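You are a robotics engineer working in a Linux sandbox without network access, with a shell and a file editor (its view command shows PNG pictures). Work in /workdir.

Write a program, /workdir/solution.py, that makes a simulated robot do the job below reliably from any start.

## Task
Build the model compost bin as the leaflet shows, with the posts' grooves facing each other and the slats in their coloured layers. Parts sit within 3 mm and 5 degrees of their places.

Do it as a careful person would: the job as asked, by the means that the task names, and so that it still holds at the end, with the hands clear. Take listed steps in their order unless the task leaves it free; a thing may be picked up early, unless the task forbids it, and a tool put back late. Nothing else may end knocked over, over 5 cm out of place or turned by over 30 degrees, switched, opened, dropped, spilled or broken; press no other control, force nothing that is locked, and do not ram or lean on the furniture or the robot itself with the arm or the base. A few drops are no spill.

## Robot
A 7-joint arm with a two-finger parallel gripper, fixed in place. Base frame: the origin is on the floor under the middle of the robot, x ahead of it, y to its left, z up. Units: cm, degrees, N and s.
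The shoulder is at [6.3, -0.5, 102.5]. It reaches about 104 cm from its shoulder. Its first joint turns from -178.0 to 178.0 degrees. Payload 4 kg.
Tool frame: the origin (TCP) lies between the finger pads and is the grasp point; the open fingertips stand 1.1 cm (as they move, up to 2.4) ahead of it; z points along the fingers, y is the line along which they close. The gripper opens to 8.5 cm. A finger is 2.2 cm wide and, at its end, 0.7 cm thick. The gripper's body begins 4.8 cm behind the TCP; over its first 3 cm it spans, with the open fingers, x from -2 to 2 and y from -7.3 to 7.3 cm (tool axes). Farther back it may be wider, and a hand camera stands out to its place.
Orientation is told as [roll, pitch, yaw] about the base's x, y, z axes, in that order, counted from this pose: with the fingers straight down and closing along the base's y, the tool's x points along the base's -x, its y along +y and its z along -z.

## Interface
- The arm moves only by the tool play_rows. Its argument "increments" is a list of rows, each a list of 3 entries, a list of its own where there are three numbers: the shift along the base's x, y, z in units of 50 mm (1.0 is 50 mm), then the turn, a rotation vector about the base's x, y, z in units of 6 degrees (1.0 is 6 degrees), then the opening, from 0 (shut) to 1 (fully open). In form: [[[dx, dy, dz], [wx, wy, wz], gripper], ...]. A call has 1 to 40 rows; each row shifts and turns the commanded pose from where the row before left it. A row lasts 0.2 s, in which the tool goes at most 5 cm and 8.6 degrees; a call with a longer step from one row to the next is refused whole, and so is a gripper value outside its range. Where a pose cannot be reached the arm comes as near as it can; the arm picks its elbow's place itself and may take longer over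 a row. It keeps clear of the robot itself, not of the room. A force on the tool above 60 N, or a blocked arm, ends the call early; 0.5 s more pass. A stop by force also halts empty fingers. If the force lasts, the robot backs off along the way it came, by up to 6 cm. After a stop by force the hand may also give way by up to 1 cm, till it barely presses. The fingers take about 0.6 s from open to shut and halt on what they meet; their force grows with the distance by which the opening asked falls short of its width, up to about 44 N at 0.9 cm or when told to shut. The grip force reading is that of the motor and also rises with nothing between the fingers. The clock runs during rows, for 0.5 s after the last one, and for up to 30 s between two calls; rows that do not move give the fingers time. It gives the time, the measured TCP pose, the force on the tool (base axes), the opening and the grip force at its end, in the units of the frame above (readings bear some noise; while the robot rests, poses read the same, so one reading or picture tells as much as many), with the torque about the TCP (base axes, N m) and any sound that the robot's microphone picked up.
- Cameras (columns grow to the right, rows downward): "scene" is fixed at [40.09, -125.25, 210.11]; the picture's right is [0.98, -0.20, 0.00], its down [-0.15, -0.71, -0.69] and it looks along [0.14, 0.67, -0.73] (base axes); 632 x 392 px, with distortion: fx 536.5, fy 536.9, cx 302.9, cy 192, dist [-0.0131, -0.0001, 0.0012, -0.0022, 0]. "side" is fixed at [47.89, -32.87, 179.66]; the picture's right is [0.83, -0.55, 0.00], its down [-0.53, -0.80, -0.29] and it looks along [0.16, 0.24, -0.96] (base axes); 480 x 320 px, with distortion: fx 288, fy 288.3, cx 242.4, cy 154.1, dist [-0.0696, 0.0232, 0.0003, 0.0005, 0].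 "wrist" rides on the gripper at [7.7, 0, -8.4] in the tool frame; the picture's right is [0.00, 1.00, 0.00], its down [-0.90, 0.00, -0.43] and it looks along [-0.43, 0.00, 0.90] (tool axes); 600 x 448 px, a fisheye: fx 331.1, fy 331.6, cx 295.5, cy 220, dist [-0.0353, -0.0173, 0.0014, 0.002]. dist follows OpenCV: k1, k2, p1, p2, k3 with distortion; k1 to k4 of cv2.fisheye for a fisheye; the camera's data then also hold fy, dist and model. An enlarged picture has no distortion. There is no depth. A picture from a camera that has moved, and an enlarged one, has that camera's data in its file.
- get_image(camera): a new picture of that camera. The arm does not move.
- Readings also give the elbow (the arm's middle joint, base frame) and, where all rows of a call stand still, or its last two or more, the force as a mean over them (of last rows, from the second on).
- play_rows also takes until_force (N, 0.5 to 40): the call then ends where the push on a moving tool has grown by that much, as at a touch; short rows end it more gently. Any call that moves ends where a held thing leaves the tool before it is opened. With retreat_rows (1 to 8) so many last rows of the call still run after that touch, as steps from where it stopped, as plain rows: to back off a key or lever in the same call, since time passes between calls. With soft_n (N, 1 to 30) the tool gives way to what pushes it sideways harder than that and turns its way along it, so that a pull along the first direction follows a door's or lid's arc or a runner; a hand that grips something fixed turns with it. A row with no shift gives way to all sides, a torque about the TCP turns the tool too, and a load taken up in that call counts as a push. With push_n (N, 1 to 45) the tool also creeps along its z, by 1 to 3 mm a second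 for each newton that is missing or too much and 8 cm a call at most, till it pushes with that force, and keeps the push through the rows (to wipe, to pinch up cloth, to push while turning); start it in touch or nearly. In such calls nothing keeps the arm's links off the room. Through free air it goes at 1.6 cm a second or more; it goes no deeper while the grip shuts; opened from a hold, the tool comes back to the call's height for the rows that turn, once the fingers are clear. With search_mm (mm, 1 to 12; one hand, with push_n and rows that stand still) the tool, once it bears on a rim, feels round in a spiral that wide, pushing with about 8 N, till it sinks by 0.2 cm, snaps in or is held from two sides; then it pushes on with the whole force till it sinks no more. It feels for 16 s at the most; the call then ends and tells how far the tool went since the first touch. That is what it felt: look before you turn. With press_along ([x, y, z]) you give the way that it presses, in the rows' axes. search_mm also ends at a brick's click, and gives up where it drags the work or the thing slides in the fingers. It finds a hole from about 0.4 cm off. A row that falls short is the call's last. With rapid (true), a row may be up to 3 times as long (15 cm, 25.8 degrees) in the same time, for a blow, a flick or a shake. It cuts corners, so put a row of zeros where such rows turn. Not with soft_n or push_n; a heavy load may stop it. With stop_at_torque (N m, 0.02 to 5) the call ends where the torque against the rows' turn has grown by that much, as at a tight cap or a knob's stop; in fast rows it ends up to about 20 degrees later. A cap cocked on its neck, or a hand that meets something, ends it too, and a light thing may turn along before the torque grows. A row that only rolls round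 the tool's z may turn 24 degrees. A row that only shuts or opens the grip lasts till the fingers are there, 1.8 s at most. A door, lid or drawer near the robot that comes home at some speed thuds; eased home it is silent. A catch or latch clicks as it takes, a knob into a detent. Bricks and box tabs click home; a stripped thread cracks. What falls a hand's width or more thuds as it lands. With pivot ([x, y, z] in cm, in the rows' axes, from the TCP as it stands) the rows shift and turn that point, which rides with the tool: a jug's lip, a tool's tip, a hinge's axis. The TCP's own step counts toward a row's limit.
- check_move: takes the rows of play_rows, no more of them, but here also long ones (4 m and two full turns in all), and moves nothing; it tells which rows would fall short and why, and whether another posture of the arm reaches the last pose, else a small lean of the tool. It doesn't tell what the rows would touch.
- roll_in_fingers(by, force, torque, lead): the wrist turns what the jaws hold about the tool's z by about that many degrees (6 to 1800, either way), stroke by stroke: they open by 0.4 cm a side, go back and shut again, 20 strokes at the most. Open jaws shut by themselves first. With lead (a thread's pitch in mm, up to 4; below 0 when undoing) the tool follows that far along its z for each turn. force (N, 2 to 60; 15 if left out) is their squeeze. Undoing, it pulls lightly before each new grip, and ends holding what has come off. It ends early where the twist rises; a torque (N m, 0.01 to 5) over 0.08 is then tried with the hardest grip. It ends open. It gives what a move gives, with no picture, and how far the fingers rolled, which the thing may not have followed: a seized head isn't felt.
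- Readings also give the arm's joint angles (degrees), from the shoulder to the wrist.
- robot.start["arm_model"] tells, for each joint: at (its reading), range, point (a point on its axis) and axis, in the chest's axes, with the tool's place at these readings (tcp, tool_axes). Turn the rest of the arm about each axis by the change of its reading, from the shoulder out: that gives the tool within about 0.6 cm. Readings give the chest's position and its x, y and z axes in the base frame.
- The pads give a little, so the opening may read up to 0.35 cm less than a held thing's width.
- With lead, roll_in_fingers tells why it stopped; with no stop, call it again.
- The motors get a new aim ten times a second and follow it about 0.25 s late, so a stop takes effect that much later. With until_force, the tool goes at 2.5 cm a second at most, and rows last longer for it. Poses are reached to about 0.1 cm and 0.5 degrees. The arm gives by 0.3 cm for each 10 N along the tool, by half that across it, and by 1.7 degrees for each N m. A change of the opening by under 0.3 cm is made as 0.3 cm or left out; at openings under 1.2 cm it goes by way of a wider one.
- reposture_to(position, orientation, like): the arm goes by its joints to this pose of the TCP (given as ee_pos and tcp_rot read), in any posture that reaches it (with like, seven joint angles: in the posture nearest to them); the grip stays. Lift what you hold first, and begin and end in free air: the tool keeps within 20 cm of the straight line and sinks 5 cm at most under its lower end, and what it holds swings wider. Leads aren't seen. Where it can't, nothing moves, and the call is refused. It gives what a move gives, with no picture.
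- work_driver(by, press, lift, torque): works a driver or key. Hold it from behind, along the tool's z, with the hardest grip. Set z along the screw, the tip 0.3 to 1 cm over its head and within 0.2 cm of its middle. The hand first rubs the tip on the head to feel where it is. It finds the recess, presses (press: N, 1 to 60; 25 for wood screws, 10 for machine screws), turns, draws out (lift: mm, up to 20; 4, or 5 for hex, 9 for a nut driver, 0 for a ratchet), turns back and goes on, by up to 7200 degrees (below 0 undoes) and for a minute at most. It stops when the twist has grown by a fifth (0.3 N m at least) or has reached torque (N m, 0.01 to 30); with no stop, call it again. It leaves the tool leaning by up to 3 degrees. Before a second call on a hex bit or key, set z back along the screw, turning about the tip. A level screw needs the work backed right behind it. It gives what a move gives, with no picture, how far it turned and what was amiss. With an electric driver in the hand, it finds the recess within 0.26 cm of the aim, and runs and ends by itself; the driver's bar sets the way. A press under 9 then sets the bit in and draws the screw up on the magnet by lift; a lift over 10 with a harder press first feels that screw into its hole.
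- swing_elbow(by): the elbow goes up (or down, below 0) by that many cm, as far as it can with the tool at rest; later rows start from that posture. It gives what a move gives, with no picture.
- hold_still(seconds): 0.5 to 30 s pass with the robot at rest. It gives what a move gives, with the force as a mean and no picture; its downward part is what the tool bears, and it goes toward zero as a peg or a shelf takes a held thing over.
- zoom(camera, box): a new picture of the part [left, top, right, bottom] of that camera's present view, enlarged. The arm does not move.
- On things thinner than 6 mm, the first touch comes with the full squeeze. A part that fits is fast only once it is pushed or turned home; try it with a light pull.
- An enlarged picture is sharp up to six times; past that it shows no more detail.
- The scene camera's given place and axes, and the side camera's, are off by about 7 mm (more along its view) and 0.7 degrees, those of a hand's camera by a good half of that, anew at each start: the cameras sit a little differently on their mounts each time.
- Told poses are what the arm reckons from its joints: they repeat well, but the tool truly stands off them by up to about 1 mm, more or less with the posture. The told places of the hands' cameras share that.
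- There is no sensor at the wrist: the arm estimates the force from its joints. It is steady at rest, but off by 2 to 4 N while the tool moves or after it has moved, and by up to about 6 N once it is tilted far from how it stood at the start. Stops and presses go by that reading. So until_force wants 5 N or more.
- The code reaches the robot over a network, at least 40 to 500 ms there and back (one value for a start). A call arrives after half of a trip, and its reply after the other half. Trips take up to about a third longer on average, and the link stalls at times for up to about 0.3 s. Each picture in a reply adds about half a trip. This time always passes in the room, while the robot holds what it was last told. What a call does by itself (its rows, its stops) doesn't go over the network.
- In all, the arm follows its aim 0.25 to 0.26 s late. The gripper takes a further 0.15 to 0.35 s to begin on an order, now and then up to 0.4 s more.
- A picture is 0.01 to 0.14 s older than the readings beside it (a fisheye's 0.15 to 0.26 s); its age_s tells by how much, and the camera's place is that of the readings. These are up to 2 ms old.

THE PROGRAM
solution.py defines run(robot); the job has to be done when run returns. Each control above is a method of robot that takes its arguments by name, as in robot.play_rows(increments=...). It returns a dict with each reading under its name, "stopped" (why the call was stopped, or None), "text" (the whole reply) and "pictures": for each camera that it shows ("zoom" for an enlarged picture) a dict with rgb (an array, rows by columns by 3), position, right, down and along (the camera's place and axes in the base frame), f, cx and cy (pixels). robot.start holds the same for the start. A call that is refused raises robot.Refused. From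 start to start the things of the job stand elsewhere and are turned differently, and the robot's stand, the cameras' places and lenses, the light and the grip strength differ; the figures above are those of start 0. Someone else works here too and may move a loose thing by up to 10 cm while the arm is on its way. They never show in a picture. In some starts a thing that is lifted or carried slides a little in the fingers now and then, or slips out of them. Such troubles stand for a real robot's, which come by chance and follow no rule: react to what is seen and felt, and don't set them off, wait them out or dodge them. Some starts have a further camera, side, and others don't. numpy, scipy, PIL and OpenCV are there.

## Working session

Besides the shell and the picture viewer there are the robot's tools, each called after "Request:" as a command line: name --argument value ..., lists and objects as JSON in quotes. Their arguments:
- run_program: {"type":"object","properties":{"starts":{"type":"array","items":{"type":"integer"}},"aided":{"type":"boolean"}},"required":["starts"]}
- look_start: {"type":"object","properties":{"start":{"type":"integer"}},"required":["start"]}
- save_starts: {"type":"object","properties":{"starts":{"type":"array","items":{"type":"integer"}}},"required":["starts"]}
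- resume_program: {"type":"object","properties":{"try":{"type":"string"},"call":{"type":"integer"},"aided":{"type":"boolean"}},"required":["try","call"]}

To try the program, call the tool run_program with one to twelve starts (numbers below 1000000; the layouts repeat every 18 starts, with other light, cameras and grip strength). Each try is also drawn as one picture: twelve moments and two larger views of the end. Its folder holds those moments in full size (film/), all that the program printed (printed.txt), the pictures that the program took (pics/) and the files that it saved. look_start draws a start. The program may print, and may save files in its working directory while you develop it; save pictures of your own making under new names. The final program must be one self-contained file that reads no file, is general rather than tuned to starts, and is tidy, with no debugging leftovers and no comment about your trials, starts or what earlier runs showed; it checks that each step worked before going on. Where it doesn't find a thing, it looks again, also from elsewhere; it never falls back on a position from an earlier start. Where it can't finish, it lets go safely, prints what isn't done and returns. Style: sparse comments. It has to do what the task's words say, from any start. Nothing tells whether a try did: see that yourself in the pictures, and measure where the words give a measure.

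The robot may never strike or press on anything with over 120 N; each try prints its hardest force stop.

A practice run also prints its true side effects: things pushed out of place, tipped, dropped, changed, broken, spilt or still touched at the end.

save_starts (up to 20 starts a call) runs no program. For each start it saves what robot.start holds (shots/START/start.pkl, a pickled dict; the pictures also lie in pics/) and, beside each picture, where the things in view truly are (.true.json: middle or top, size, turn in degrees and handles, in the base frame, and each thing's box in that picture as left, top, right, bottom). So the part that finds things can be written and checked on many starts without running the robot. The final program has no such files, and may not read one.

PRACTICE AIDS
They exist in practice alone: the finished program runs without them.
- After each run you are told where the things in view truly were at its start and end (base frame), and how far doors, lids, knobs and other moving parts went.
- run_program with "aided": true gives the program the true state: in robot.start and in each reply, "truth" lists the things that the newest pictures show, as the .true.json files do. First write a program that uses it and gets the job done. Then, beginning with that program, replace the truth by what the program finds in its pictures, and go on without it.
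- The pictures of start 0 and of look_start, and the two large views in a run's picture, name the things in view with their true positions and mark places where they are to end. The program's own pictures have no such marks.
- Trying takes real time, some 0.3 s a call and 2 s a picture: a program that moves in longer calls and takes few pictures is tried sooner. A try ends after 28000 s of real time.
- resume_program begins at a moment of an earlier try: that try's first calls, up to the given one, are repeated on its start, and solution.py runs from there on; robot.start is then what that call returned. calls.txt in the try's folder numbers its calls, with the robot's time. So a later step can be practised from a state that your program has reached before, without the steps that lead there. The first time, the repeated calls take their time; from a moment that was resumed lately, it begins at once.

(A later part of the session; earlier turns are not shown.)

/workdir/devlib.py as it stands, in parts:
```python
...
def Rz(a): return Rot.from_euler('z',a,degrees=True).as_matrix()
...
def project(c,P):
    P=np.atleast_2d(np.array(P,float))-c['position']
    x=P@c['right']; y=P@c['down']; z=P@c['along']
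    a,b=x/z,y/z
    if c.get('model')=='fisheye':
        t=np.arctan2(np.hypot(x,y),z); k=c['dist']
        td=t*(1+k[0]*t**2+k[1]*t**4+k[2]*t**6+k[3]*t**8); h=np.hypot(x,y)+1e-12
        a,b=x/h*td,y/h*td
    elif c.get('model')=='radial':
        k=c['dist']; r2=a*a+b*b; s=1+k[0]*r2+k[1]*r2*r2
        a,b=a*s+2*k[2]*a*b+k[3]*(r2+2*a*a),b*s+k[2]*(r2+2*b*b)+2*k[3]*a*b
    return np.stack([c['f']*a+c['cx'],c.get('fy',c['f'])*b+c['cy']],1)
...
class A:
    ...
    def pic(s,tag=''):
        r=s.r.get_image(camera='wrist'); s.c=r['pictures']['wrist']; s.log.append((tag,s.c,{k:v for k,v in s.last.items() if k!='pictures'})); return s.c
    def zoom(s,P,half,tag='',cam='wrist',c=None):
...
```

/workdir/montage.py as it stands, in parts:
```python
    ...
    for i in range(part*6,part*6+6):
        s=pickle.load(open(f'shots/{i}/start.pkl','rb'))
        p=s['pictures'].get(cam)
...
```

Request:
run_program --starts '[19,20,21,22,23,24,25,26,27,31,33,35]' --aided true

```text
start 19: the program ran to its end; ended at 51 s after 33 calls; force stops 0; side effects: none; picture: runs/006_start19/film.png
truly, at the start (base frame, cm): compost bin base middle [63.2, -10.7, 75.1], turned -90.0 degrees; brown slat middle [68.5, 11.0, 76.0], turned -90.0 degrees; brown slat middle [73.5, 11.0, 76.0], turned -90.0 degrees; brown slat middle [48.5, 11.0, 76.0], turned -90.0 degrees; brown slat middle [53.5, 11.0, 76.0], turned -90.0 degrees; green slat middle [53.5, 26.7, 76.0], turned -90.0 degrees; green slat middle [58.5, 26.7, 76.0], turned -90.0 degrees; green slat middle [63.5, 26.7, 76.0], turned -90.0 degrees; green slat middle [63.5, 11.0, 76.0], turned -90.0 degrees; yellow slat middle [48.5, 26.7, 76.0], turned -90.0 degrees; yellow slat middle [73.5, 26.7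, 76.0], turned -90.0 degrees; yellow slat middle [58.5, 11.0, 76.0], turned -90.0 degrees; yellow slat middle [68.5, 26.7, 76.0], turned -90.0 degrees; grooved post middle [48.8, -26.4, 79.9], turned -6.0 degrees; grooved post middle [48.1, -33.2, 79.9], turned -96.0 degrees; grooved post middle [47.3, -39.9, 79.9], turned 174.0 degrees
truly, at the end (base frame, cm): compost bin base middle [63.2, -10.7, 75.1], turned -90.0 degrees; brown slat middle [68.5, 11.0, 76.0], turned -90.0 degrees; brown slat middle [73.5, 11.0, 76.0], turned -90.0 degrees; brown slat middle [48.5, 11.0, 76.0], turned -90.0 degrees; brown slat middle [53.5, 11.0, 76.0], turned -90.0 degrees; green slat middle [53.5, 26.7, 76.0], turned -90.0 degrees; green slat middle [58.5, 26.7, 76.0], turned -90.0 degrees; green slat middle [63.5, 26.7, 76.0], turned -90.0 degrees; green slat middle [63.5, 11.0, 76.0], turned -90.0 degrees; yellow slat middle [48.5, 26.7, 76.0], turned -90.0 degrees; yellow slat middle [73.5, 26.7, 76.0], turned -90.0 degrees; yellow slat middle [58.5, 11.0, 76.0], turned -90.0 degrees; yellow slat middle [68.5, 26.7, 76.0], turned -90.0 degrees; grooved post middle [48.8, -26.4, 79.9], turned -6.0 degrees; grooved post middle [48.1, -33.2, 79.9], turned -96.0 degrees; grooved post middle [47.3, -39.9, 79.9], turned 174.0 degrees
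ik [ 26.6  15.5   0.   60.8   2.4  94.  -13.7]
ik [-8.5 15.3  0.  61.1 -0.8 93.7  4.4]
ik [-40.4  15.8   0.   60.4  -3.6  94.5  20.8]
ik [-10.6  12.4   0.  108.2  -0.   37.4   0. ]
ik [ -0.2  28.6   0.   80.1   1.6  63.5 -11. ]
ik [-21.   28.6   0.   80.1  -1.6  63.5  11. ]
ik [-25.9  40.1   0.   64.3 -15.3  77.5  98.9]
ik [-10.3  40.4   0.   63.1   2.   74.3 139.2]
ik [  4.7  40.1   0.   64.3  15.3  77.5 -98.9]

start 20: the program ran to its end; ended at 72 s after 33 calls; force stops 0; side effects: none; picture: runs/006_start20/film.png
truly, at the start (base frame, cm): compost bin base middle [58.7, -4.3, 75.1], turned -89.0 degrees; brown slat middle [68.5, 16.0, 76.0], turned -90.0 degrees; brown slat middle [73.5, 16.0, 76.0], turned -90.0 degrees; brown slat middle [48.5, 16.0, 76.0], turned -90.0 degrees; brown slat middle [53.5, 16.0, 76.0], turned -90.0 degrees; green slat middle [53.5, 31.7, 76.0], turned -90.0 degrees; green slat middle [58.5, 31.7, 76.0], turned -90.0 degrees; green slat middle [63.5, 31.7, 76.0], turned -90.0 degrees; green slat middle [63.5, 16.0, 76.0], turned -90.0 degrees; yellow slat middle [48.5, 31.7, 76.0], turned -90.0 degrees; yellow slat middle [73.5, 31.7, 76.0], turned -90.0 degrees; yellow slat middle [58.5, 16.0, 76.0], turned -90.0 degrees; yellow slat middle [68.5, 31.7, 76.0], turned -90.0 degrees; grooved post middle [45.7, -22.7, 79.9], turned 0.0 degrees; grooved post middle [45.7, -29.5, 79.9], turned -90.0 degrees; grooved post middle [45.7, -36.3, 79.9], turned 180.0 degrees
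truly, at the end (base frame, cm): compost bin base middle [58.7, -4.3, 75.1], turned -89.0 degrees; brown slat middle [68.5, 16.0, 76.0], turned -90.0 degrees; brown slat middle [73.5, 16.0, 76.0], turned -90.0 degrees; brown slat middle [48.5, 16.0, 76.0], turned -90.0 degrees; brown slat middle [53.5, 16.0, 76.0], turned -90.0 degrees; green slat middle [53.5, 31.7, 76.0], turned -90.0 degrees; green slat middle [58.5, 31.7, 76.0], turned -90.0 degrees; green slat middle [63.5, 31.7, 76.0], turned -90.0 degrees; green slat middle [63.5, 16.0, 76.0], turned -90.0 degrees; yellow slat middle [48.5, 31.7, 76.0], turned -90.0 degrees; yellow slat middle [73.5, 31.7, 76.0], turned -90.0 degrees; yellow slat middle [58.5, 16.0, 76.0], turned -90.0 degrees; yellow slat middle [68.5, 31.7, 76.0], turned -90.0 degrees; grooved post middle [45.7, -22.7, 79.9], turned 0.0 degrees; grooved post middle [45.7, -29.5, 79.9], turned -90.0 degrees; grooved post middle [45.7, -36.3, 79.9], turned 180.0 degrees
ik [ 26.6  15.5   0.   60.8   2.4  94.  -13.7]
ik [-8.5 15.3  0.  61.1 -0.8 93.7  4.4]
ik [-40.4  15.8   0.   60.4  -3.6  94.5  20.8]
ik [ -4.7   5.8   0.  116.5   0.   35.7  -0. ]
ik [  7.   21.9   0.   90.8   1.9  59.4 -12.5]
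ik [-16.3  21.9   0.   90.8  -1.9  59.4  12.5]
ik [-21.5  33.1   0.   77.2 -15.7  72.2 102. ]
ik [ -4.3  33.    0.   76.7   2.1  68.1 138.9]
ik [  12.2   33.1    0.    77.2   15.7   72.2 -102. ]

start 21: the program ran to its end; ended at 59 s after 33 calls; force stops 0; side effects: none; picture: runs/006_start21/film.png
truly, at the start (base frame, cm): compost bin base middle [56.6, -9.6, 75.1], turned 90.0 degrees; brown slat middle [68.5, 11.0, 76.0], turned -90.0 degrees; brown slat middle [73.5, 11.0, 76.0], turned -90.0 degrees; brown slat middle [48.5, 11.0, 76.0], turned -90.0 degrees; brown slat middle [53.5, 11.0, 76.0], turned -90.0 degrees; green slat middle [53.5, 26.7, 76.0], turned -90.0 degrees; green slat middle [58.5, 26.7, 76.0], turned -90.0 degrees; green slat middle [63.5, 26.7, 76.0], turned -90.0 degrees; green slat middle [63.5, 11.0, 76.0], turned -90.0 degrees; yellow slat middle [48.5, 26.7, 76.0], turned -90.0 degrees; yellow slat middle [73.5, 26.7, 76.0], turned -90.0 degrees; yellow slat middle [58.5, 11.0, 76.0], turned -90.0 degrees; yellow slat middle [68.5, 26.7, 76.0], turned -90.0 degrees; grooved post middle [48.4, -27.2, 79.9], turned -4.0 degrees; grooved post middle [48.0, -34.0, 79.9], turned -94.0 degrees; grooved post middle [47.5, -40.8, 79.9], turned 176.0 degrees
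truly, at the end (base frame, cm): compost bin base middle [56.6, -9.6, 75.1], turned 90.0 degrees; brown slat middle [68.5, 11.0, 76.0], turned -90.0 degrees; brown slat middle [73.5, 11.0, 76.0], turned -90.0 degrees; brown slat middle [48.5, 11.0, 76.0], turned -90.0 degrees; brown slat middle [53.5, 11.0, 76.0], turned -90.0 degrees; green slat middle [53.5, 26.7, 76.0], turned -90.0 degrees; green slat middle [58.5, 26.7, 76.0], turned -90.0 degrees; green slat middle [63.5, 26.7, 76.0], turned -90.0 degrees; green slat middle [63.5, 11.0, 76.0], turned -90.0 degrees; yellow slat middle [48.5, 26.7, 76.0], turned -90.0 degrees; yellow slat middle [73.5, 26.7, 76.0], turned -90.0 degrees; yellow slat middle [58.5, 11.0, 76.0], turned -90.0 degrees; yellow slat middle [68.5, 26.7, 76.0], turned -90.0 degrees; grooved post middle [48.4, -27.2, 79.9], turned -4.0 degrees; grooved post middle [48.0, -34.0, 79.9], turned -94.0 degrees; grooved post middle [47.5, -40.8, 79.9], turned 176.0 degrees
ik [ 26.6  15.5   0.   60.8   2.4  94.  -13.7]
ik [-8.5 15.3  0.  61.1 -0.8 93.7  4.4]
ik [-40.4  15.8   0.   60.4  -3.6  94.5  20.8]
ik [-10.7   4.    0.  118.6  -0.   35.5   0. ]
ik [  1.2  20.2   0.   93.4   1.9  58.6 -12.9]
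ik [-22.7  20.2   0.   93.4  -1.9  58.6  12.9]
ik [-28.1  31.4   0.   80.2 -15.7  71.1 102.8]
ik [-10.4  31.2   0.   79.8   2.1  66.7 138.9]
ik [   6.6   31.4    0.    80.2   15.7   71.1 -102.8]

start 22: the program ran to its end; ended at 66 s after 33 calls; force stops 0; side effects: none; picture: runs/006_start22/film.png
truly, at the start (base frame, cm): compost bin base middle [53.7, -14.7, 75.1], turned -93.0 degrees; brown slat middle [63.5, 5.9, 76.0], turned -90.0 degrees; brown slat middle [68.5, 5.9, 76.0], turned -90.0 degrees; brown slat middle [43.5, 5.9, 76.0], turned -90.0 degrees; brown slat middle [48.5, 5.9, 76.0], turned -90.0 degrees; green slat middle [48.5, 21.6, 76.0], turned -90.0 degrees; green slat middle [53.5, 21.6, 76.0], turned -90.0 degrees; green slat middle [58.5, 21.6, 76.0], turned -90.0 degrees; green slat middle [58.5, 5.9, 76.0], turned -90.0 degrees; yellow slat middle [43.5, 21.6, 76.0], turned -90.0 degrees; yellow slat middle [68.5, 21.6, 76.0], turned -90.0 degrees; yellow slat middle [53.5, 5.9, 76.0], turned -90.0 degrees; yellow slat middle [63.5, 21.6, 76.0], turned -90.0 degrees; grooved post middle [41.9, -31.9, 79.9], turned -2.0 degrees; grooved post middle [41.6, -38.7, 79.9], turned -92.0 degrees; grooved post middle [41.4, -45.5, 79.9], turned 178.0 degrees
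truly, at the end (base frame, cm): compost bin base middle [53.7, -14.7, 75.1], turned -93.0 degrees; brown slat middle [63.5, 5.9, 76.0], turned -90.0 degrees; brown slat middle [68.5, 5.9, 76.0], turned -90.0 degrees; brown slat middle [43.5, 5.9, 76.0], turned -90.0 degrees; brown slat middle [48.5, 5.9, 76.0], turned -90.0 degrees; green slat middle [48.5, 21.6, 76.0], turned -90.0 degrees; green slat middle [53.5, 21.6, 76.0], turned -90.0 degrees; green slat middle [58.5, 21.6, 76.0], turned -90.0 degrees; green slat middle [58.5, 5.9, 76.0], turned -90.0 degrees; yellow slat middle [43.5, 21.6, 76.0], turned -90.0 degrees; yellow slat middle [68.5, 21.6, 76.0], turned -90.0 degrees; yellow slat middle [53.5, 5.9, 76.0], turned -90.0 degrees; yellow slat middle [63.5, 21.6, 76.0], turned -90.0 degrees; grooved post middle [41.9, -31.9, 79.9], turned -2.0 degrees; grooved post middle [41.6, -38.7, 79.9], turned -92.0 degrees; grooved post middle [41.4, -45.5, 79.9], turned 178.0 degrees
ik [ 26.6  15.5   0.   60.8   2.4  94.  -13.7]
ik [-8.5 15.3  0.  61.1 -0.8 93.7  4.4]
ik [-40.4  15.8   0.   60.4  -3.6  94.5  20.8]
ik [-17.1   1.9   0.  120.8  -0.   35.3   0. ]
ik [ -4.7  18.3   0.   96.3   2.   57.6 -13.4]
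ik [-29.6  18.3   0.   96.3  -2.   57.6  13.4]
ik [-35.   29.4   0.   83.5 -15.8  69.9 103.7]
ik [-16.8  29.1   0.   83.3   2.1  65.3 138.8]
ik [   0.7   29.4    0.    83.5   15.8   69.9 -103.7]

start 23: the program ran to its end; ended at 61 s after 33 calls; force stops 0; side effects: none; picture: runs/006_start23/film.png
truly, at the start (base frame, cm): compost bin base middle [57.1, 0.0, 75.1], turned -89.0 degrees; brown slat middle [63.5, 21.0, 76.0], turned -90.0 degrees; brown slat middle [68.5, 21.0, 76.0], turned -90.0 degrees; brown slat middle [43.5, 21.0, 76.0], turned -90.0 degrees; brown slat middle [48.5, 21.0, 76.0], turned -90.0 degrees; green slat middle [48.5, 36.7, 76.0], turned -90.0 degrees; green slat middle [53.5, 36.7, 76.0], turned -90.0 degrees; green slat middle [58.5, 36.7, 76.0], turned -90.0 degrees; green slat middle [58.5, 21.0, 76.0], turned -90.0 degrees; yellow slat middle [43.5, 36.7, 76.0], turned -90.0 degrees; yellow slat middle [68.5, 36.7, 76.0], turned -90.0 degrees; yellow slat middle [53.5, 21.0, 76.0], turned -90.0 degrees; yellow slat middle [63.5, 36.7, 76.0], turned -90.0 degrees; grooved post middle [41.9, -16.3, 79.9], turned -3.0 degrees; grooved post middle [41.5, -23.1, 79.9], turned -93.0 degrees; grooved post middle [41.1, -29.9, 79.9], turned 177.0 degrees
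truly, at the end (base frame, cm): compost bin base middle [57.1, 0.0, 75.1], turned -89.0 degrees; brown slat middle [63.5, 21.0, 76.0], turned -90.0 degrees; brown slat middle [68.5, 21.0, 76.0], turned -90.0 degrees; brown slat middle [43.5, 21.0, 76.0], turned -90.0 degrees; brown slat middle [48.5, 21.0, 76.0], turned -90.0 degrees; green slat middle [48.5, 36.7, 76.0], turned -90.0 degrees; green slat middle [53.5, 36.7, 76.0], turned -90.0 degrees; green slat middle [58.5, 36.7, 76.0], turned -90.0 degrees; green slat middle [58.5, 21.0, 76.0], turned -90.0 degrees; yellow slat middle [43.5, 36.7, 76.0], turned -90.0 degrees; yellow slat middle [68.5, 36.7, 76.0], turned -90.0 degrees; yellow slat middle [53.5, 21.0, 76.0], turned -90.0 degrees; yellow slat middle [63.5, 36.7, 76.0], turned -90.0 degrees; grooved post middle [41.9, -16.3, 79.9], turned -3.0 degrees; grooved post middle [41.5, -23.1, 79.9], turned -93.0 degrees; grooved post middle [41.1, -29.9, 79.9], turned 177.0 degrees
ik [ 26.6  15.5   0.   60.8   2.4  94.  -13.7]
ik [-8.5 15.3  0.  61.1 -0.8 93.7  4.4]
ik [-40.4  15.8   0.   60.4  -3.6  94.5  20.8]
ik [ -0.    3.5   0.  119.1  -0.   35.4   0. ]
ik [ 12.1  19.7   0.   94.1   2.   58.3 -13. ]
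ik [-12.1  19.7   0.   94.1  -2.   58.3  13. ]
ik [-17.4  30.9   0.   81.  -15.8  70.8 103. ]
ik [  0.3  30.7   0.   80.7   2.1  66.4 138.8]
ik [  17.4   30.9    0.    81.    15.8   70.8 -103. ]

start 24: the program ran to its end; ended at 64 s after 33 calls; force stops 0; side effects: none; picture: runs/006_start24/film.png
truly, at the start (base frame, cm): compost bin base middle [49.1, -5.3, 75.1], turned -175.0 degrees; brown slat middle [63.5, 15.9, 76.0], turned -90.0 degrees; brown slat middle [68.5, 15.9, 76.0], turned -90.0 degrees; brown slat middle [43.5, 15.9, 76.0], turned -90.0 degrees; brown slat middle [48.5, 15.9, 76.0], turned -90.0 degrees; green slat middle [48.5, 31.6, 76.0], turned -90.0 degrees; green slat middle [53.5, 31.6, 76.0], turned -90.0 degrees; green slat middle [58.5, 31.6, 76.0], turned -90.0 degrees; green slat middle [58.5, 15.9, 76.0], turned -90.0 degrees; yellow slat middle [43.5, 31.6, 76.0], turned -90.0 degrees; yellow slat middle [68.5, 31.6, 76.0], turned -90.0 degrees; yellow slat middle [53.5, 15.9, 76.0], turned -90.0 degrees; yellow slat middle [63.5, 31.6, 76.0], turned -90.0 degrees; grooved post middle [44.2, -22.0, 79.9], turned 1.0 degrees; grooved post middle [44.3, -28.8, 79.9], turned -89.0 degrees; grooved post middle [44.3, -35.6, 79.9], turned -179.0 degrees
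truly, at the end (base frame, cm): compost bin base middle [49.1, -5.3, 75.1], turned -175.0 degrees; brown slat middle [63.5, 15.9, 76.0], turned -90.0 degrees; brown slat middle [68.5, 15.9, 76.0], turned -90.0 degrees; brown slat middle [43.5, 15.9, 76.0], turned -90.0 degrees; brown slat middle [48.5, 15.9, 76.0], turned -90.0 degrees; green slat middle [48.5, 31.6, 76.0], turned -90.0 degrees; green slat middle [53.5, 31.6, 76.0], turned -90.0 degrees; green slat middle [58.5, 31.6, 76.0], turned -90.0 degrees; green slat middle [58.5, 15.9, 76.0], turned -90.0 degrees; yellow slat middle [43.5, 31.6, 76.0], turned -90.0 degrees; yellow slat middle [68.5, 31.6, 76.0], turned -90.0 degrees; yellow slat middle [53.5, 15.9, 76.0], turned -90.0 degrees; yellow slat middle [63.5, 31.6, 76.0], turned -90.0 degrees; grooved post middle [44.2, -22.0, 79.9], turned 1.0 degrees; grooved post middle [44.3, -28.8, 79.9], turned -89.0 degrees; grooved post middle [44.3, -35.6, 79.9], turned -179.0 degrees
ik [ 26.6  15.5   0.   60.8   2.4  94.  -13.7]
ik [-8.5 15.3  0.  61.1 -0.8 93.7  4.4]
ik [-40.4  15.8   0.   60.4  -3.6  94.5  20.8]
ik [ -7.   -7.2   0.  129.3   0.   36.   -0. ]
ik [  7.7  10.4   0.  107.1   2.5  54.8 -16. ]
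ik [-21.7  10.4   0.  107.1  -2.5  54.8  16. ]
ik [-27.5  21.9   0.   95.9 -16.2  65.9 107.6]
ik [ -6.6  21.1   0.   96.4   2.2  60.3 138.5]
ik [  13.5   21.9    0.    95.9   16.2   65.9 -107.6]

start 25: the program ran to its end; ended at 54 s after 33 calls; force stops 0; side effects: none; picture: runs/006_start25/film.png
truly, at the start (base frame, cm): compost bin base middle [52.3, -9.0, 75.1], turned -175.0 degrees; brown slat middle [58.5, 11.0, 76.0], turned -90.0 degrees; brown slat middle [63.5, 11.0, 76.0], turned -90.0 degrees; brown slat middle [38.5, 11.0, 76.0], turned -90.0 degrees; brown slat middle [43.5, 11.0, 76.0], turned -90.0 degrees; green slat middle [43.5, 26.7, 76.0], turned -90.0 degrees; green slat middle [48.5, 26.7, 76.0], turned -90.0 degrees; green slat middle [53.5, 26.7, 76.0], turned -90.0 degrees; green slat middle [53.5, 11.0, 76.0], turned -90.0 degrees; yellow slat middle [38.5, 26.7, 76.0], turned -90.0 degrees; yellow slat middle [63.5, 26.7, 76.0], turned -90.0 degrees; yellow slat middle [48.5, 11.0, 76.0], turned -90.0 degrees; yellow slat middle [58.5, 26.7, 76.0], turned -90.0 degrees; grooved post middle [38.7, -25.9, 79.9], turned -8.0 degrees; grooved post middle [37.7, -32.6, 79.9], turned -98.0 degrees; grooved post middle [36.8, -39.3, 79.9], turned 172.0 degrees
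truly, at the end (base frame, cm): compost bin base middle [52.3, -9.0, 75.1], turned -175.0 degrees; brown slat middle [58.5, 11.0, 76.0], turned -90.0 degrees; brown slat middle [63.5, 11.0, 76.0], turned -90.0 degrees; brown slat middle [38.5, 11.0, 76.0], turned -90.0 degrees; brown slat middle [43.5, 11.0, 76.0], turned -90.0 degrees; green slat middle [43.5, 26.7, 76.0], turned -90.0 degrees; green slat middle [48.5, 26.7, 76.0], turned -90.0 degrees; green slat middle [53.5, 26.7, 76.0], turned -90.0 degrees; green slat middle [53.5, 11.0, 76.0], turned -90.0 degrees; yellow slat middle [38.5, 26.7, 76.0], turned -90.0 degrees; yellow slat middle [63.5, 26.7, 76.0], turned -90.0 degrees; yellow slat middle [48.5, 11.0, 76.0], turned -90.0 degrees; yellow slat middle [58.5, 26.7, 76.0], turned -90.0 degrees; grooved post middle [38.7, -25.9, 79.9], turned -8.0 degrees; grooved post middle [37.7, -32.6, 79.9], turned -98.0 degrees; grooved post middle [36.8, -39.3, 79.9], turned 172.0 degrees
ik [ 26.6  15.5   0.   60.8   2.4  94.  -13.7]
ik [-8.5 15.3  0.  61.1 -0.8 93.7  4.4]
ik [-40.4  15.8   0.   60.4  -3.6  94.5  20.8]
ik [-11.   -1.9   0.  124.6  -0.   35.3   0. ]
ik [  2.3  14.9   0.  101.    2.2  56.3 -14.4]
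ik [-24.3  14.9   0.  101.   -2.2  56.3  14.4]
ik [-29.9  26.2   0.   89.  -16.   68.  105.3]
ik [-10.6  25.7   0.   89.1   2.2  63.  138.7]
ik [   7.9   26.2    0.    89.    16.    68.  -105.3]

start 26: the program ran to its end; ended at 61 s after 33 calls; force stops 0; side effects: none; picture: runs/006_start26/film.png
truly, at the start (base frame, cm): compost bin base middle [51.7, 0.2, 75.1], turned 9.0 degrees; brown slat middle [62.9, 20.6, 76.0], turned -90.0 degrees; brown slat middle [67.9, 20.6, 76.0], turned -90.0 degrees; brown slat middle [42.9, 20.8, 76.0], turned -90.0 degrees; brown slat middle [47.9, 20.7, 76.0], turned -90.0 degrees; green slat middle [48.0, 36.4, 76.0], turned -90.0 degrees; green slat middle [53.0, 36.4, 76.0], turned -90.0 degrees; green slat middle [58.0, 36.3, 76.0], turned -90.0 degrees; green slat middle [57.9, 20.6, 76.0], turned -90.0 degrees; yellow slat middle [43.0, 36.5, 76.0], turned -90.0 degrees; yellow slat middle [68.0, 36.3, 76.0], turned -90.0 degrees; yellow slat middle [52.9, 20.7, 76.0], turned -90.0 degrees; yellow slat middle [63.0, 36.3, 76.0], turned -90.0 degrees; grooved post middle [42.9, -17.0, 79.9], turned -2.0 degrees; grooved post middle [42.7, -23.8, 79.9], turned -92.0 degrees; grooved post middle [42.4, -30.6, 79.9], turned 178.0 degrees
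truly, at the end (base frame, cm): compost bin base middle [51.7, 0.2, 75.1], turned 9.0 degrees; brown slat middle [62.9, 20.6, 76.0], turned -90.0 degrees; brown slat middle [67.9, 20.6, 76.0], turned -90.0 degrees; brown slat middle [42.9, 20.8, 76.0], turned -90.0 degrees; brown slat middle [47.9, 20.7, 76.0], turned -90.0 degrees; green slat middle [48.0, 36.4, 76.0], turned -90.0 degrees; green slat middle [53.0, 36.4, 76.0], turned -90.0 degrees; green slat middle [58.0, 36.3, 76.0], turned -90.0 degrees; green slat middle [57.9, 20.6, 76.0], turned -90.0 degrees; yellow slat middle [43.0, 36.5, 76.0], turned -90.0 degrees; yellow slat middle [68.0, 36.3, 76.0], turned -90.0 degrees; yellow slat middle [52.9, 20.7, 76.0], turned -90.0 degrees; yellow slat middle [63.0, 36.3, 76.0], turned -90.0 degrees; grooved post middle [42.9, -17.0, 79.9], turned -2.0 degrees; grooved post middle [42.7, -23.8, 79.9], turned -92.0 degrees; grooved post middle [42.4, -30.6, 79.9], turned 178.0 degrees
ik [ 26.6  15.5   0.   60.8   2.4  94.  -13.7]
ik [-8.5 15.3  0.  61.1 -0.8 93.7  4.4]
ik [-40.4  15.8   0.   60.4  -3.6  94.5  20.8]
ik [  0.3  -3.9   0.  126.5  -0.   35.5   0. ]
ik [ 14.1  13.2   0.  103.5   2.3  55.6 -15. ]
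ik [-13.6  13.2   0.  103.5  -2.3  55.6  15. ]
ik [-19.2  24.5   0.   91.8 -16.1  67.1 106.2]
ik [  0.6  23.9   0.   92.    2.2  61.8 138.6]
ik [  19.7   24.5    0.    91.8   16.1   67.1 -106.2]

start 27: the program ran to its end; ended at 67 s after 33 calls; force stops 0; side effects: none; picture: runs/006_start27/film.png
truly, at the start (base frame, cm): compost bin base middle [55.2, -9.7, 75.1], turned -97.0 degrees; brown slat middle [63.5, 11.0, 76.0], turned -90.0 degrees; brown slat middle [68.5, 11.0, 76.0], turned -90.0 degrees; brown slat middle [43.5, 11.0, 76.0], turned -90.0 degrees; brown slat middle [48.5, 11.0, 76.0], turned -90.0 degrees; green slat middle [48.5, 26.7, 76.0], turned -90.0 degrees; green slat middle [53.5, 26.7, 76.0], turned -90.0 degrees; green slat middle [58.5, 26.7, 76.0], turned -90.0 degrees; green slat middle [58.5, 11.0, 76.0], turned -90.0 degrees; yellow slat middle [43.5, 26.7, 76.0], turned -90.0 degrees; yellow slat middle [68.5, 26.7, 76.0], turned -90.0 degrees; yellow slat middle [53.5, 11.0, 76.0], turned -90.0 degrees; yellow slat middle [63.5, 26.7, 76.0], turned -90.0 degrees; grooved post middle [43.0, -26.6, 79.9], turned -2.0 degrees; grooved post middle [42.8, -33.4, 79.9], turned -92.0 degrees; grooved post middle [42.6, -40.2, 79.9], turned 178.0 degrees
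truly, at the end (base frame, cm): compost bin base middle [55.2, -9.7, 75.1], turned -97.0 degrees; brown slat middle [63.5, 11.0, 76.0], turned -90.0 degrees; brown slat middle [68.5, 11.0, 76.0], turned -90.0 degrees; brown slat middle [43.5, 11.0, 76.0], turned -90.0 degrees; brown slat middle [48.5, 11.0, 76.0], turned -90.0 degrees; green slat middle [48.5, 26.7, 76.0], turned -90.0 degrees; green slat middle [53.5, 26.7, 76.0], turned -90.0 degrees; green slat middle [58.5, 26.7, 76.0], turned -90.0 degrees; green slat middle [58.5, 11.0, 76.0], turned -90.0 degrees; yellow slat middle [43.5, 26.7, 76.0], turned -90.0 degrees; yellow slat middle [68.5, 26.7, 76.0], turned -90.0 degrees; yellow slat middle [53.5, 11.0, 76.0], turned -90.0 degrees; yellow slat middle [63.5, 26.7, 76.0], turned -90.0 degrees; grooved post middle [43.0, -26.6, 79.9], turned -2.0 degrees; grooved post middle [42.8, -33.4, 79.9], turned -92.0 degrees; grooved post middle [42.6, -40.2, 79.9], turned 178.0 degrees
ik [ 26.6  15.5   0.   60.8   2.4  94.  -13.7]
ik [-8.5 15.3  0.  61.1 -0.8 93.7  4.4]
ik [-40.4  15.8   0.   60.4  -3.6  94.5  20.8]
ik [-11.2   2.2   0.  120.5  -0.   35.3   0. ]
ik [  1.2  18.6   0.   95.9   2.   57.8 -13.3]
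ik [-23.5  18.6   0.   95.9  -2.   57.8  13.3]
ik [-28.9  29.7   0.   83.  -15.8  70.  103.6]
ik [-10.8  29.4   0.   82.8   2.1  65.5 138.8]
ik [   6.6   29.7    0.    83.    15.8   70.  -103.6]

start 31: the program ran to its end; ended at 57 s after 33 calls; force stops 0; side effects: none; picture: runs/006_start31/film.png
truly, at the start (base frame, cm): compost bin base middle [55.1, -4.0, 75.1], turned -90.0 degrees; brown slat middle [63.5, 16.0, 76.0], turned -90.0 degrees; brown slat middle [68.5, 16.0, 76.0], turned -90.0 degrees; brown slat middle [43.5, 16.0, 76.0], turned -90.0 degrees; brown slat middle [48.5, 16.0, 76.0], turned -90.0 degrees; green slat middle [48.5, 31.7, 76.0], turned -90.0 degrees; green slat middle [53.5, 31.7, 76.0], turned -90.0 degrees; green slat middle [58.5, 31.7, 76.0], turned -90.0 degrees; green slat middle [58.5, 16.0, 76.0], turned -90.0 degrees; yellow slat middle [43.5, 31.7, 76.0], turned -90.0 degrees; yellow slat middle [68.5, 31.7, 76.0], turned -90.0 degrees; yellow slat middle [53.5, 16.0, 76.0], turned -90.0 degrees; yellow slat middle [63.5, 31.7, 76.0], turned -90.0 degrees; grooved post middle [44.0, -22.4, 79.9], turned -3.0 degrees; grooved post middle [43.6, -29.2, 79.9], turned -93.0 degrees; grooved post middle [43.3, -36.0, 79.9], turned 177.0 degrees
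truly, at the end (base frame, cm): compost bin base middle [55.1, -4.0, 75.1], turned -90.0 degrees; brown slat middle [63.5, 16.0, 76.0], turned -90.0 degrees; brown slat middle [68.5, 16.0, 76.0], turned -90.0 degrees; brown slat middle [43.5, 16.0, 76.0], turned -90.0 degrees; brown slat middle [48.5, 16.0, 76.0], turned -90.0 degrees; green slat middle [48.5, 31.7, 76.0], turned -90.0 degrees; green slat middle [53.5, 31.7, 76.0], turned -90.0 degrees; green slat middle [58.5, 31.7, 76.0], turned -90.0 degrees; green slat middle [58.5, 16.0, 76.0], turned -90.0 degrees; yellow slat middle [43.5, 31.7, 76.0], turned -90.0 degrees; yellow slat middle [68.5, 31.7, 76.0], turned -90.0 degrees; yellow slat middle [53.5, 16.0, 76.0], turned -90.0 degrees; yellow slat middle [63.5, 31.7, 76.0], turned -90.0 degrees; grooved post middle [44.0, -22.4, 79.9], turned -3.0 degrees; grooved post middle [43.6, -29.2, 79.9], turned -93.0 degrees; grooved post middle [43.3, -36.0, 79.9], turned 177.0 degrees
ik [ 26.6  15.5   0.   60.8   2.4  94.  -13.7]
ik [-8.5 15.3  0.  61.1 -0.8 93.7  4.4]
ik [-40.4  15.8   0.   60.4  -3.6  94.5  20.8]
ik [ -4.7   1.    0.  121.7  -0.   35.3   0. ]
ik [  8.   17.5   0.   97.4   2.1  57.3 -13.6]
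ik [-17.3  17.5   0.   97.4  -2.1  57.3  13.6]
ik [-22.7  28.7   0.   84.9 -15.9  69.4 104.1]
ik [ -4.3  28.3   0.   84.7   2.1  64.7 138.8]
ik [  13.4   28.7    0.    84.9   15.9   69.4 -104.1]

start 33: the program ran to its end; ended at 53 s after 33 calls; force stops 0; side effects: none; picture: runs/006_start33/film.png
truly, at the start (base frame, cm): compost bin base middle [54.4, -14.2, 75.1], turned -90.0 degrees; brown slat middle [63.5, 6.0, 76.0], turned -90.0 degrees; brown slat middle [68.5, 6.0, 76.0], turned -90.0 degrees; brown slat middle [43.5, 6.0, 76.0], turned -90.0 degrees; brown slat middle [48.5, 6.0, 76.0], turned -90.0 degrees; green slat middle [48.5, 21.7, 76.0], turned -90.0 degrees; green slat middle [53.5, 21.7, 76.0], turned -90.0 degrees; green slat middle [58.5, 21.7, 76.0], turned -90.0 degrees; green slat middle [58.5, 6.0, 76.0], turned -90.0 degrees; yellow slat middle [43.5, 21.7, 76.0], turned -90.0 degrees; yellow slat middle [68.5, 21.7, 76.0], turned -90.0 degrees; yellow slat middle [53.5, 6.0, 76.0], turned -90.0 degrees; yellow slat middle [63.5, 21.7, 76.0], turned -90.0 degrees; grooved post middle [43.3, -33.1, 79.9], turned -1.0 degrees; grooved post middle [43.2, -39.9, 79.9], turned -91.0 degrees; grooved post middle [43.1, -46.7, 79.9], turned 179.0 degrees
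truly, at the end (base frame, cm): compost bin base middle [54.4, -14.2, 75.1], turned -90.0 degrees; brown slat middle [63.5, 6.0, 76.0], turned -90.0 degrees; brown slat middle [68.5, 6.0, 76.0], turned -90.0 degrees; brown slat middle [43.5, 6.0, 76.0], turned -90.0 degrees; brown slat middle [48.5, 6.0, 76.0], turned -90.0 degrees; green slat middle [48.5, 21.7, 76.0], turned -90.0 degrees; green slat middle [53.5, 21.7, 76.0], turned -90.0 degrees; green slat middle [58.5, 21.7, 76.0], turned -90.0 degrees; green slat middle [58.5, 6.0, 76.0], turned -90.0 degrees; yellow slat middle [43.5, 21.7, 76.0], turned -90.0 degrees; yellow slat middle [68.5, 21.7, 76.0], turned -90.0 degrees; yellow slat middle [53.5, 6.0, 76.0], turned -90.0 degrees; yellow slat middle [63.5, 21.7, 76.0], turned -90.0 degrees; grooved post middle [43.3, -33.1, 79.9], turned -1.0 degrees; grooved post middle [43.2, -39.9, 79.9], turned -91.0 degrees; grooved post middle [43.1, -46.7, 79.9], turned 179.0 degrees
ik [ 26.6  15.5   0.   60.8   2.4  94.  -13.7]
ik [-8.5 15.3  0.  61.1 -0.8 93.7  4.4]
ik [-40.4  15.8   0.   60.4  -3.6  94.5  20.8]
ik [-16.4   2.6   0.  120.1  -0.   35.3   0. ]
ik [ -4.1  18.9   0.   95.3   2.   57.9 -13.2]
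ik [-28.6  18.9   0.   95.3  -2.   57.9  13.2]
ik [-34.   30.1   0.   82.4 -15.8  70.3 103.4]
ik [-16.   29.8   0.   82.2   2.1  65.7 138.8]
ik [   1.3   30.1    0.    82.4   15.8   70.3 -103.4]

start 35: the program ran to its end; ended at 63 s after 33 calls; force stops 0; side effects: none; picture: runs/006_start35/film.png
truly, at the start (base frame, cm): compost bin base middle [64.0, -4.0, 75.1], turned -94.0 degrees; brown slat middle [73.5, 16.0, 76.0], turned -90.0 degrees; brown slat middle [78.5, 16.0, 76.0], turned -90.0 degrees; brown slat middle [53.5, 16.0, 76.0], turned -90.0 degrees; brown slat middle [58.5, 16.0, 76.0], turned -90.0 degrees; green slat middle [58.5, 31.7, 76.0], turned -90.0 degrees; green slat middle [63.5, 31.7, 76.0], turned -90.0 degrees; green slat middle [68.5, 31.7, 76.0], turned -90.0 degrees; green slat middle [68.5, 16.0, 76.0], turned -90.0 degrees; yellow slat middle [53.5, 31.7, 76.0], turned -90.0 degrees; yellow slat middle [78.5, 31.7, 76.0], turned -90.0 degrees; yellow slat middle [63.5, 16.0, 76.0], turned -90.0 degrees; yellow slat middle [73.5, 31.7, 76.0], turned -90.0 degrees; grooved post middle [54.5, -22.3, 79.9], turned -2.0 degrees; grooved post middle [54.2, -29.1, 79.9], turned -92.0 degrees; grooved post middle [54.0, -35.9, 79.9], turned 178.0 degrees
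truly, at the end (base frame, cm): compost bin base middle [64.0, -4.0, 75.1], turned -94.0 degrees; brown slat middle [73.5, 16.0, 76.0], turned -90.0 degrees; brown slat middle [78.5, 16.0, 76.0], turned -90.0 degrees; brown slat middle [53.5, 16.0, 76.0], turned -90.0 degrees; brown slat middle [58.5, 16.0, 76.0], turned -90.0 degrees; green slat middle [58.5, 31.7, 76.0], turned -90.0 degrees; green slat middle [63.5, 31.7, 76.0], turned -90.0 degrees; green slat middle [68.5, 31.7, 76.0], turned -90.0 degrees; green slat middle [68.5, 16.0, 76.0], turned -90.0 degrees; yellow slat middle [53.5, 31.7, 76.0], turned -90.0 degrees; yellow slat middle [78.5, 31.7, 76.0], turned -90.0 degrees; yellow slat middle [63.5, 16.0, 76.0], turned -90.0 degrees; yellow slat middle [73.5, 31.7, 76.0], turned -90.0 degrees; grooved post middle [54.5, -22.3, 79.9], turned -2.0 degrees; grooved post middle [54.2, -29.1, 79.9], turned -92.0 degrees; grooved post middle [54.0, -35.9, 79.9], turned 178.0 degrees
ik [ 26.6  15.5   0.   60.8   2.4  94.  -13.7]
ik [-8.5 15.3  0.  61.1 -0.8 93.7  4.4]
ik [-40.4  15.8   0.   60.4  -3.6  94.5  20.8]
ik [ -3.9  12.4   0.  108.3   0.   37.3  -0. ]
ik [  6.5  28.5   0.   80.2   1.6  63.4 -11. ]
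ik [-14.3  28.5   0.   80.2  -1.6  63.4  11. ]
ik [-19.3  40.    0.   64.4 -15.3  77.4  98.9]
ik [ -3.6  40.3   0.   63.2   2.   74.2 139.2]
ik [ 11.4  40.    0.   64.4  15.3  77.4 -98.9]
```

```bash
cd /workdir
python3 - <<'E'
import pickle,glob,cv2,numpy as np
ims=[]
for d in sorted(glob.glob('/workdir/runs/006_start*')):
    L=pickle.load(open(d+'/log.pkl','rb'))
    im=L[2][1]['rgb'][20:320,60:480].copy(); cv2.putText(im,d[-2:],(5,20),0,0.7,(255,0,0),2); ims.append(im)
cv2.imwrite('/workdir/view/a.png',np.vstack([np.hstack(ims[i:i+4]) for i in (0,4,8)])[:,:,::-1])
E
```

```text
(no output)
```

View /workdir/view/a.png

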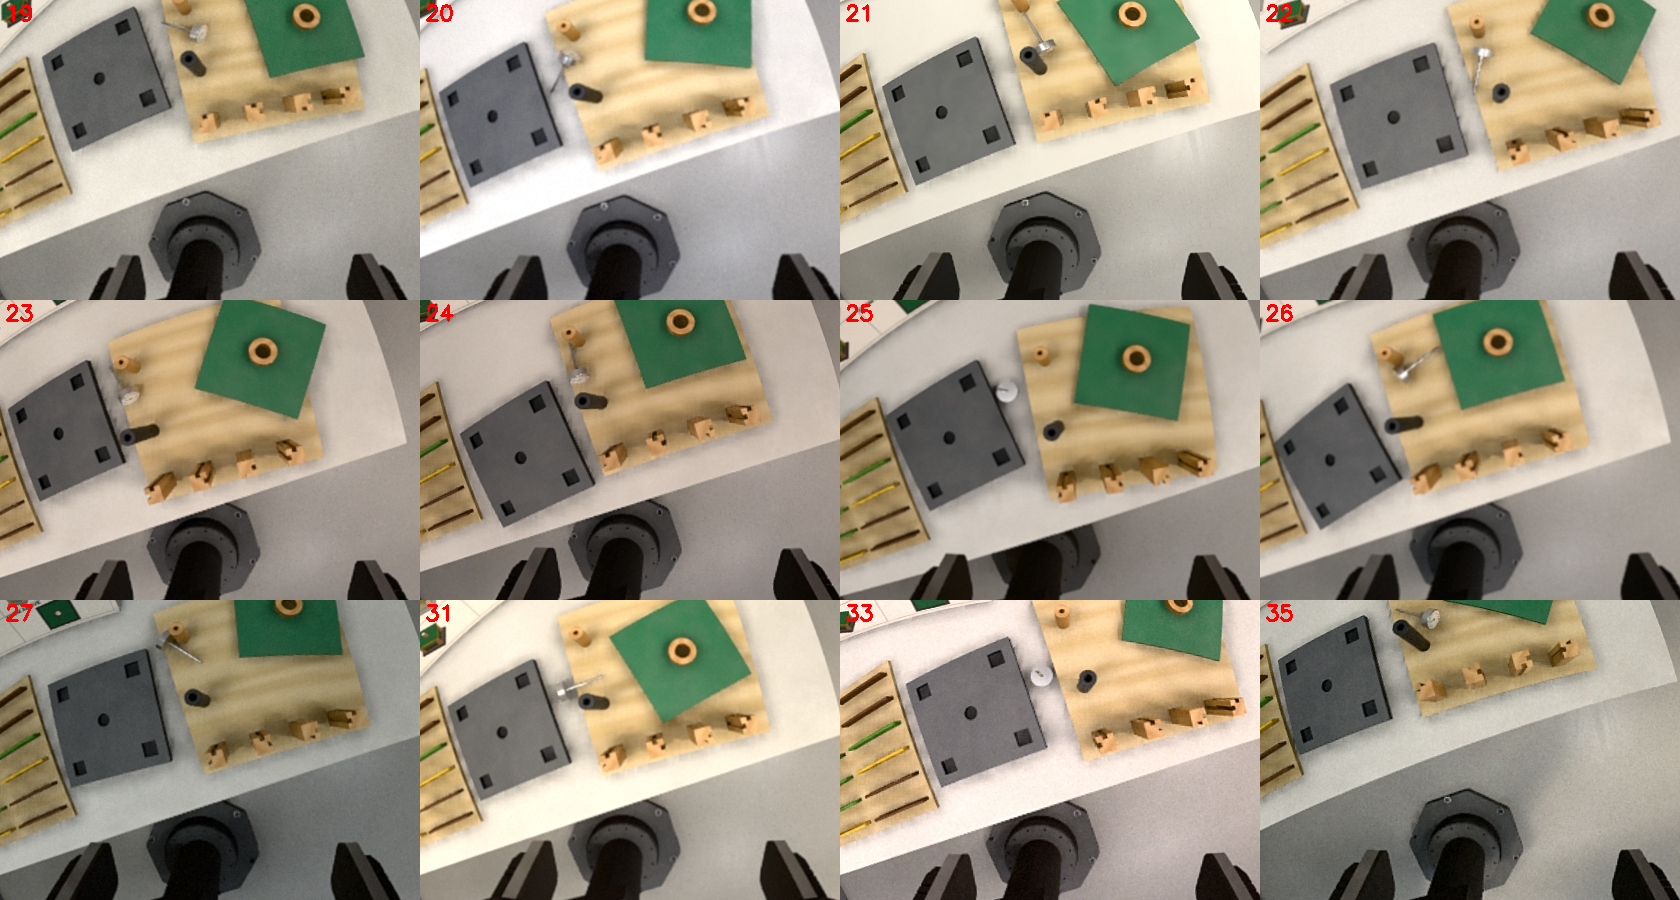

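```bash
cd /workdir; python3 - <<'E'
import pickle,glob,cv2,numpy as np,json
from devlib import *
ims=[]
for i in range(18):
    s=pickle.load(open(f'shots/{i}/start.pkl','rb'))
    th=[t for t in json.load(open(f'shots/{i}/pics/000_scene.true.json'))['things'] if 'post' in t['name']]
    p=max(th,key=lambda t:t['centre'][1]); P=np.array(p['centre'])+Rz(p['yaw'])@[15,2,-3]
    row=[]
    for cam in ('scene','side'):
        c=s['pictures'][cam]; u,v=project(c,P)[0]; h=13*c['f']/np.linalg.norm(P-c['position'])
        M=np.array([[2*h/200,0,u-h],[0,2*h/200,v-h]])
        row.append(cv2.warpAffine(c['rgb'],M,(200,200),flags=cv2.WARP_INVERSE_MAP|cv2.INTER_CUBIC))
    im=np.hstack(row); cv2.putText(im,str(i),(5,20),0,0.7,(255,0,0),2); ims.append(im)
ims+= [ims[0]*0]*2
cv2.imwrite('view/a.png',np.vstack([np.hstack(ims[i:i+4]) for i in range(0,20,4)])[:,:,::-1])
E
```

```text
(no output)
```

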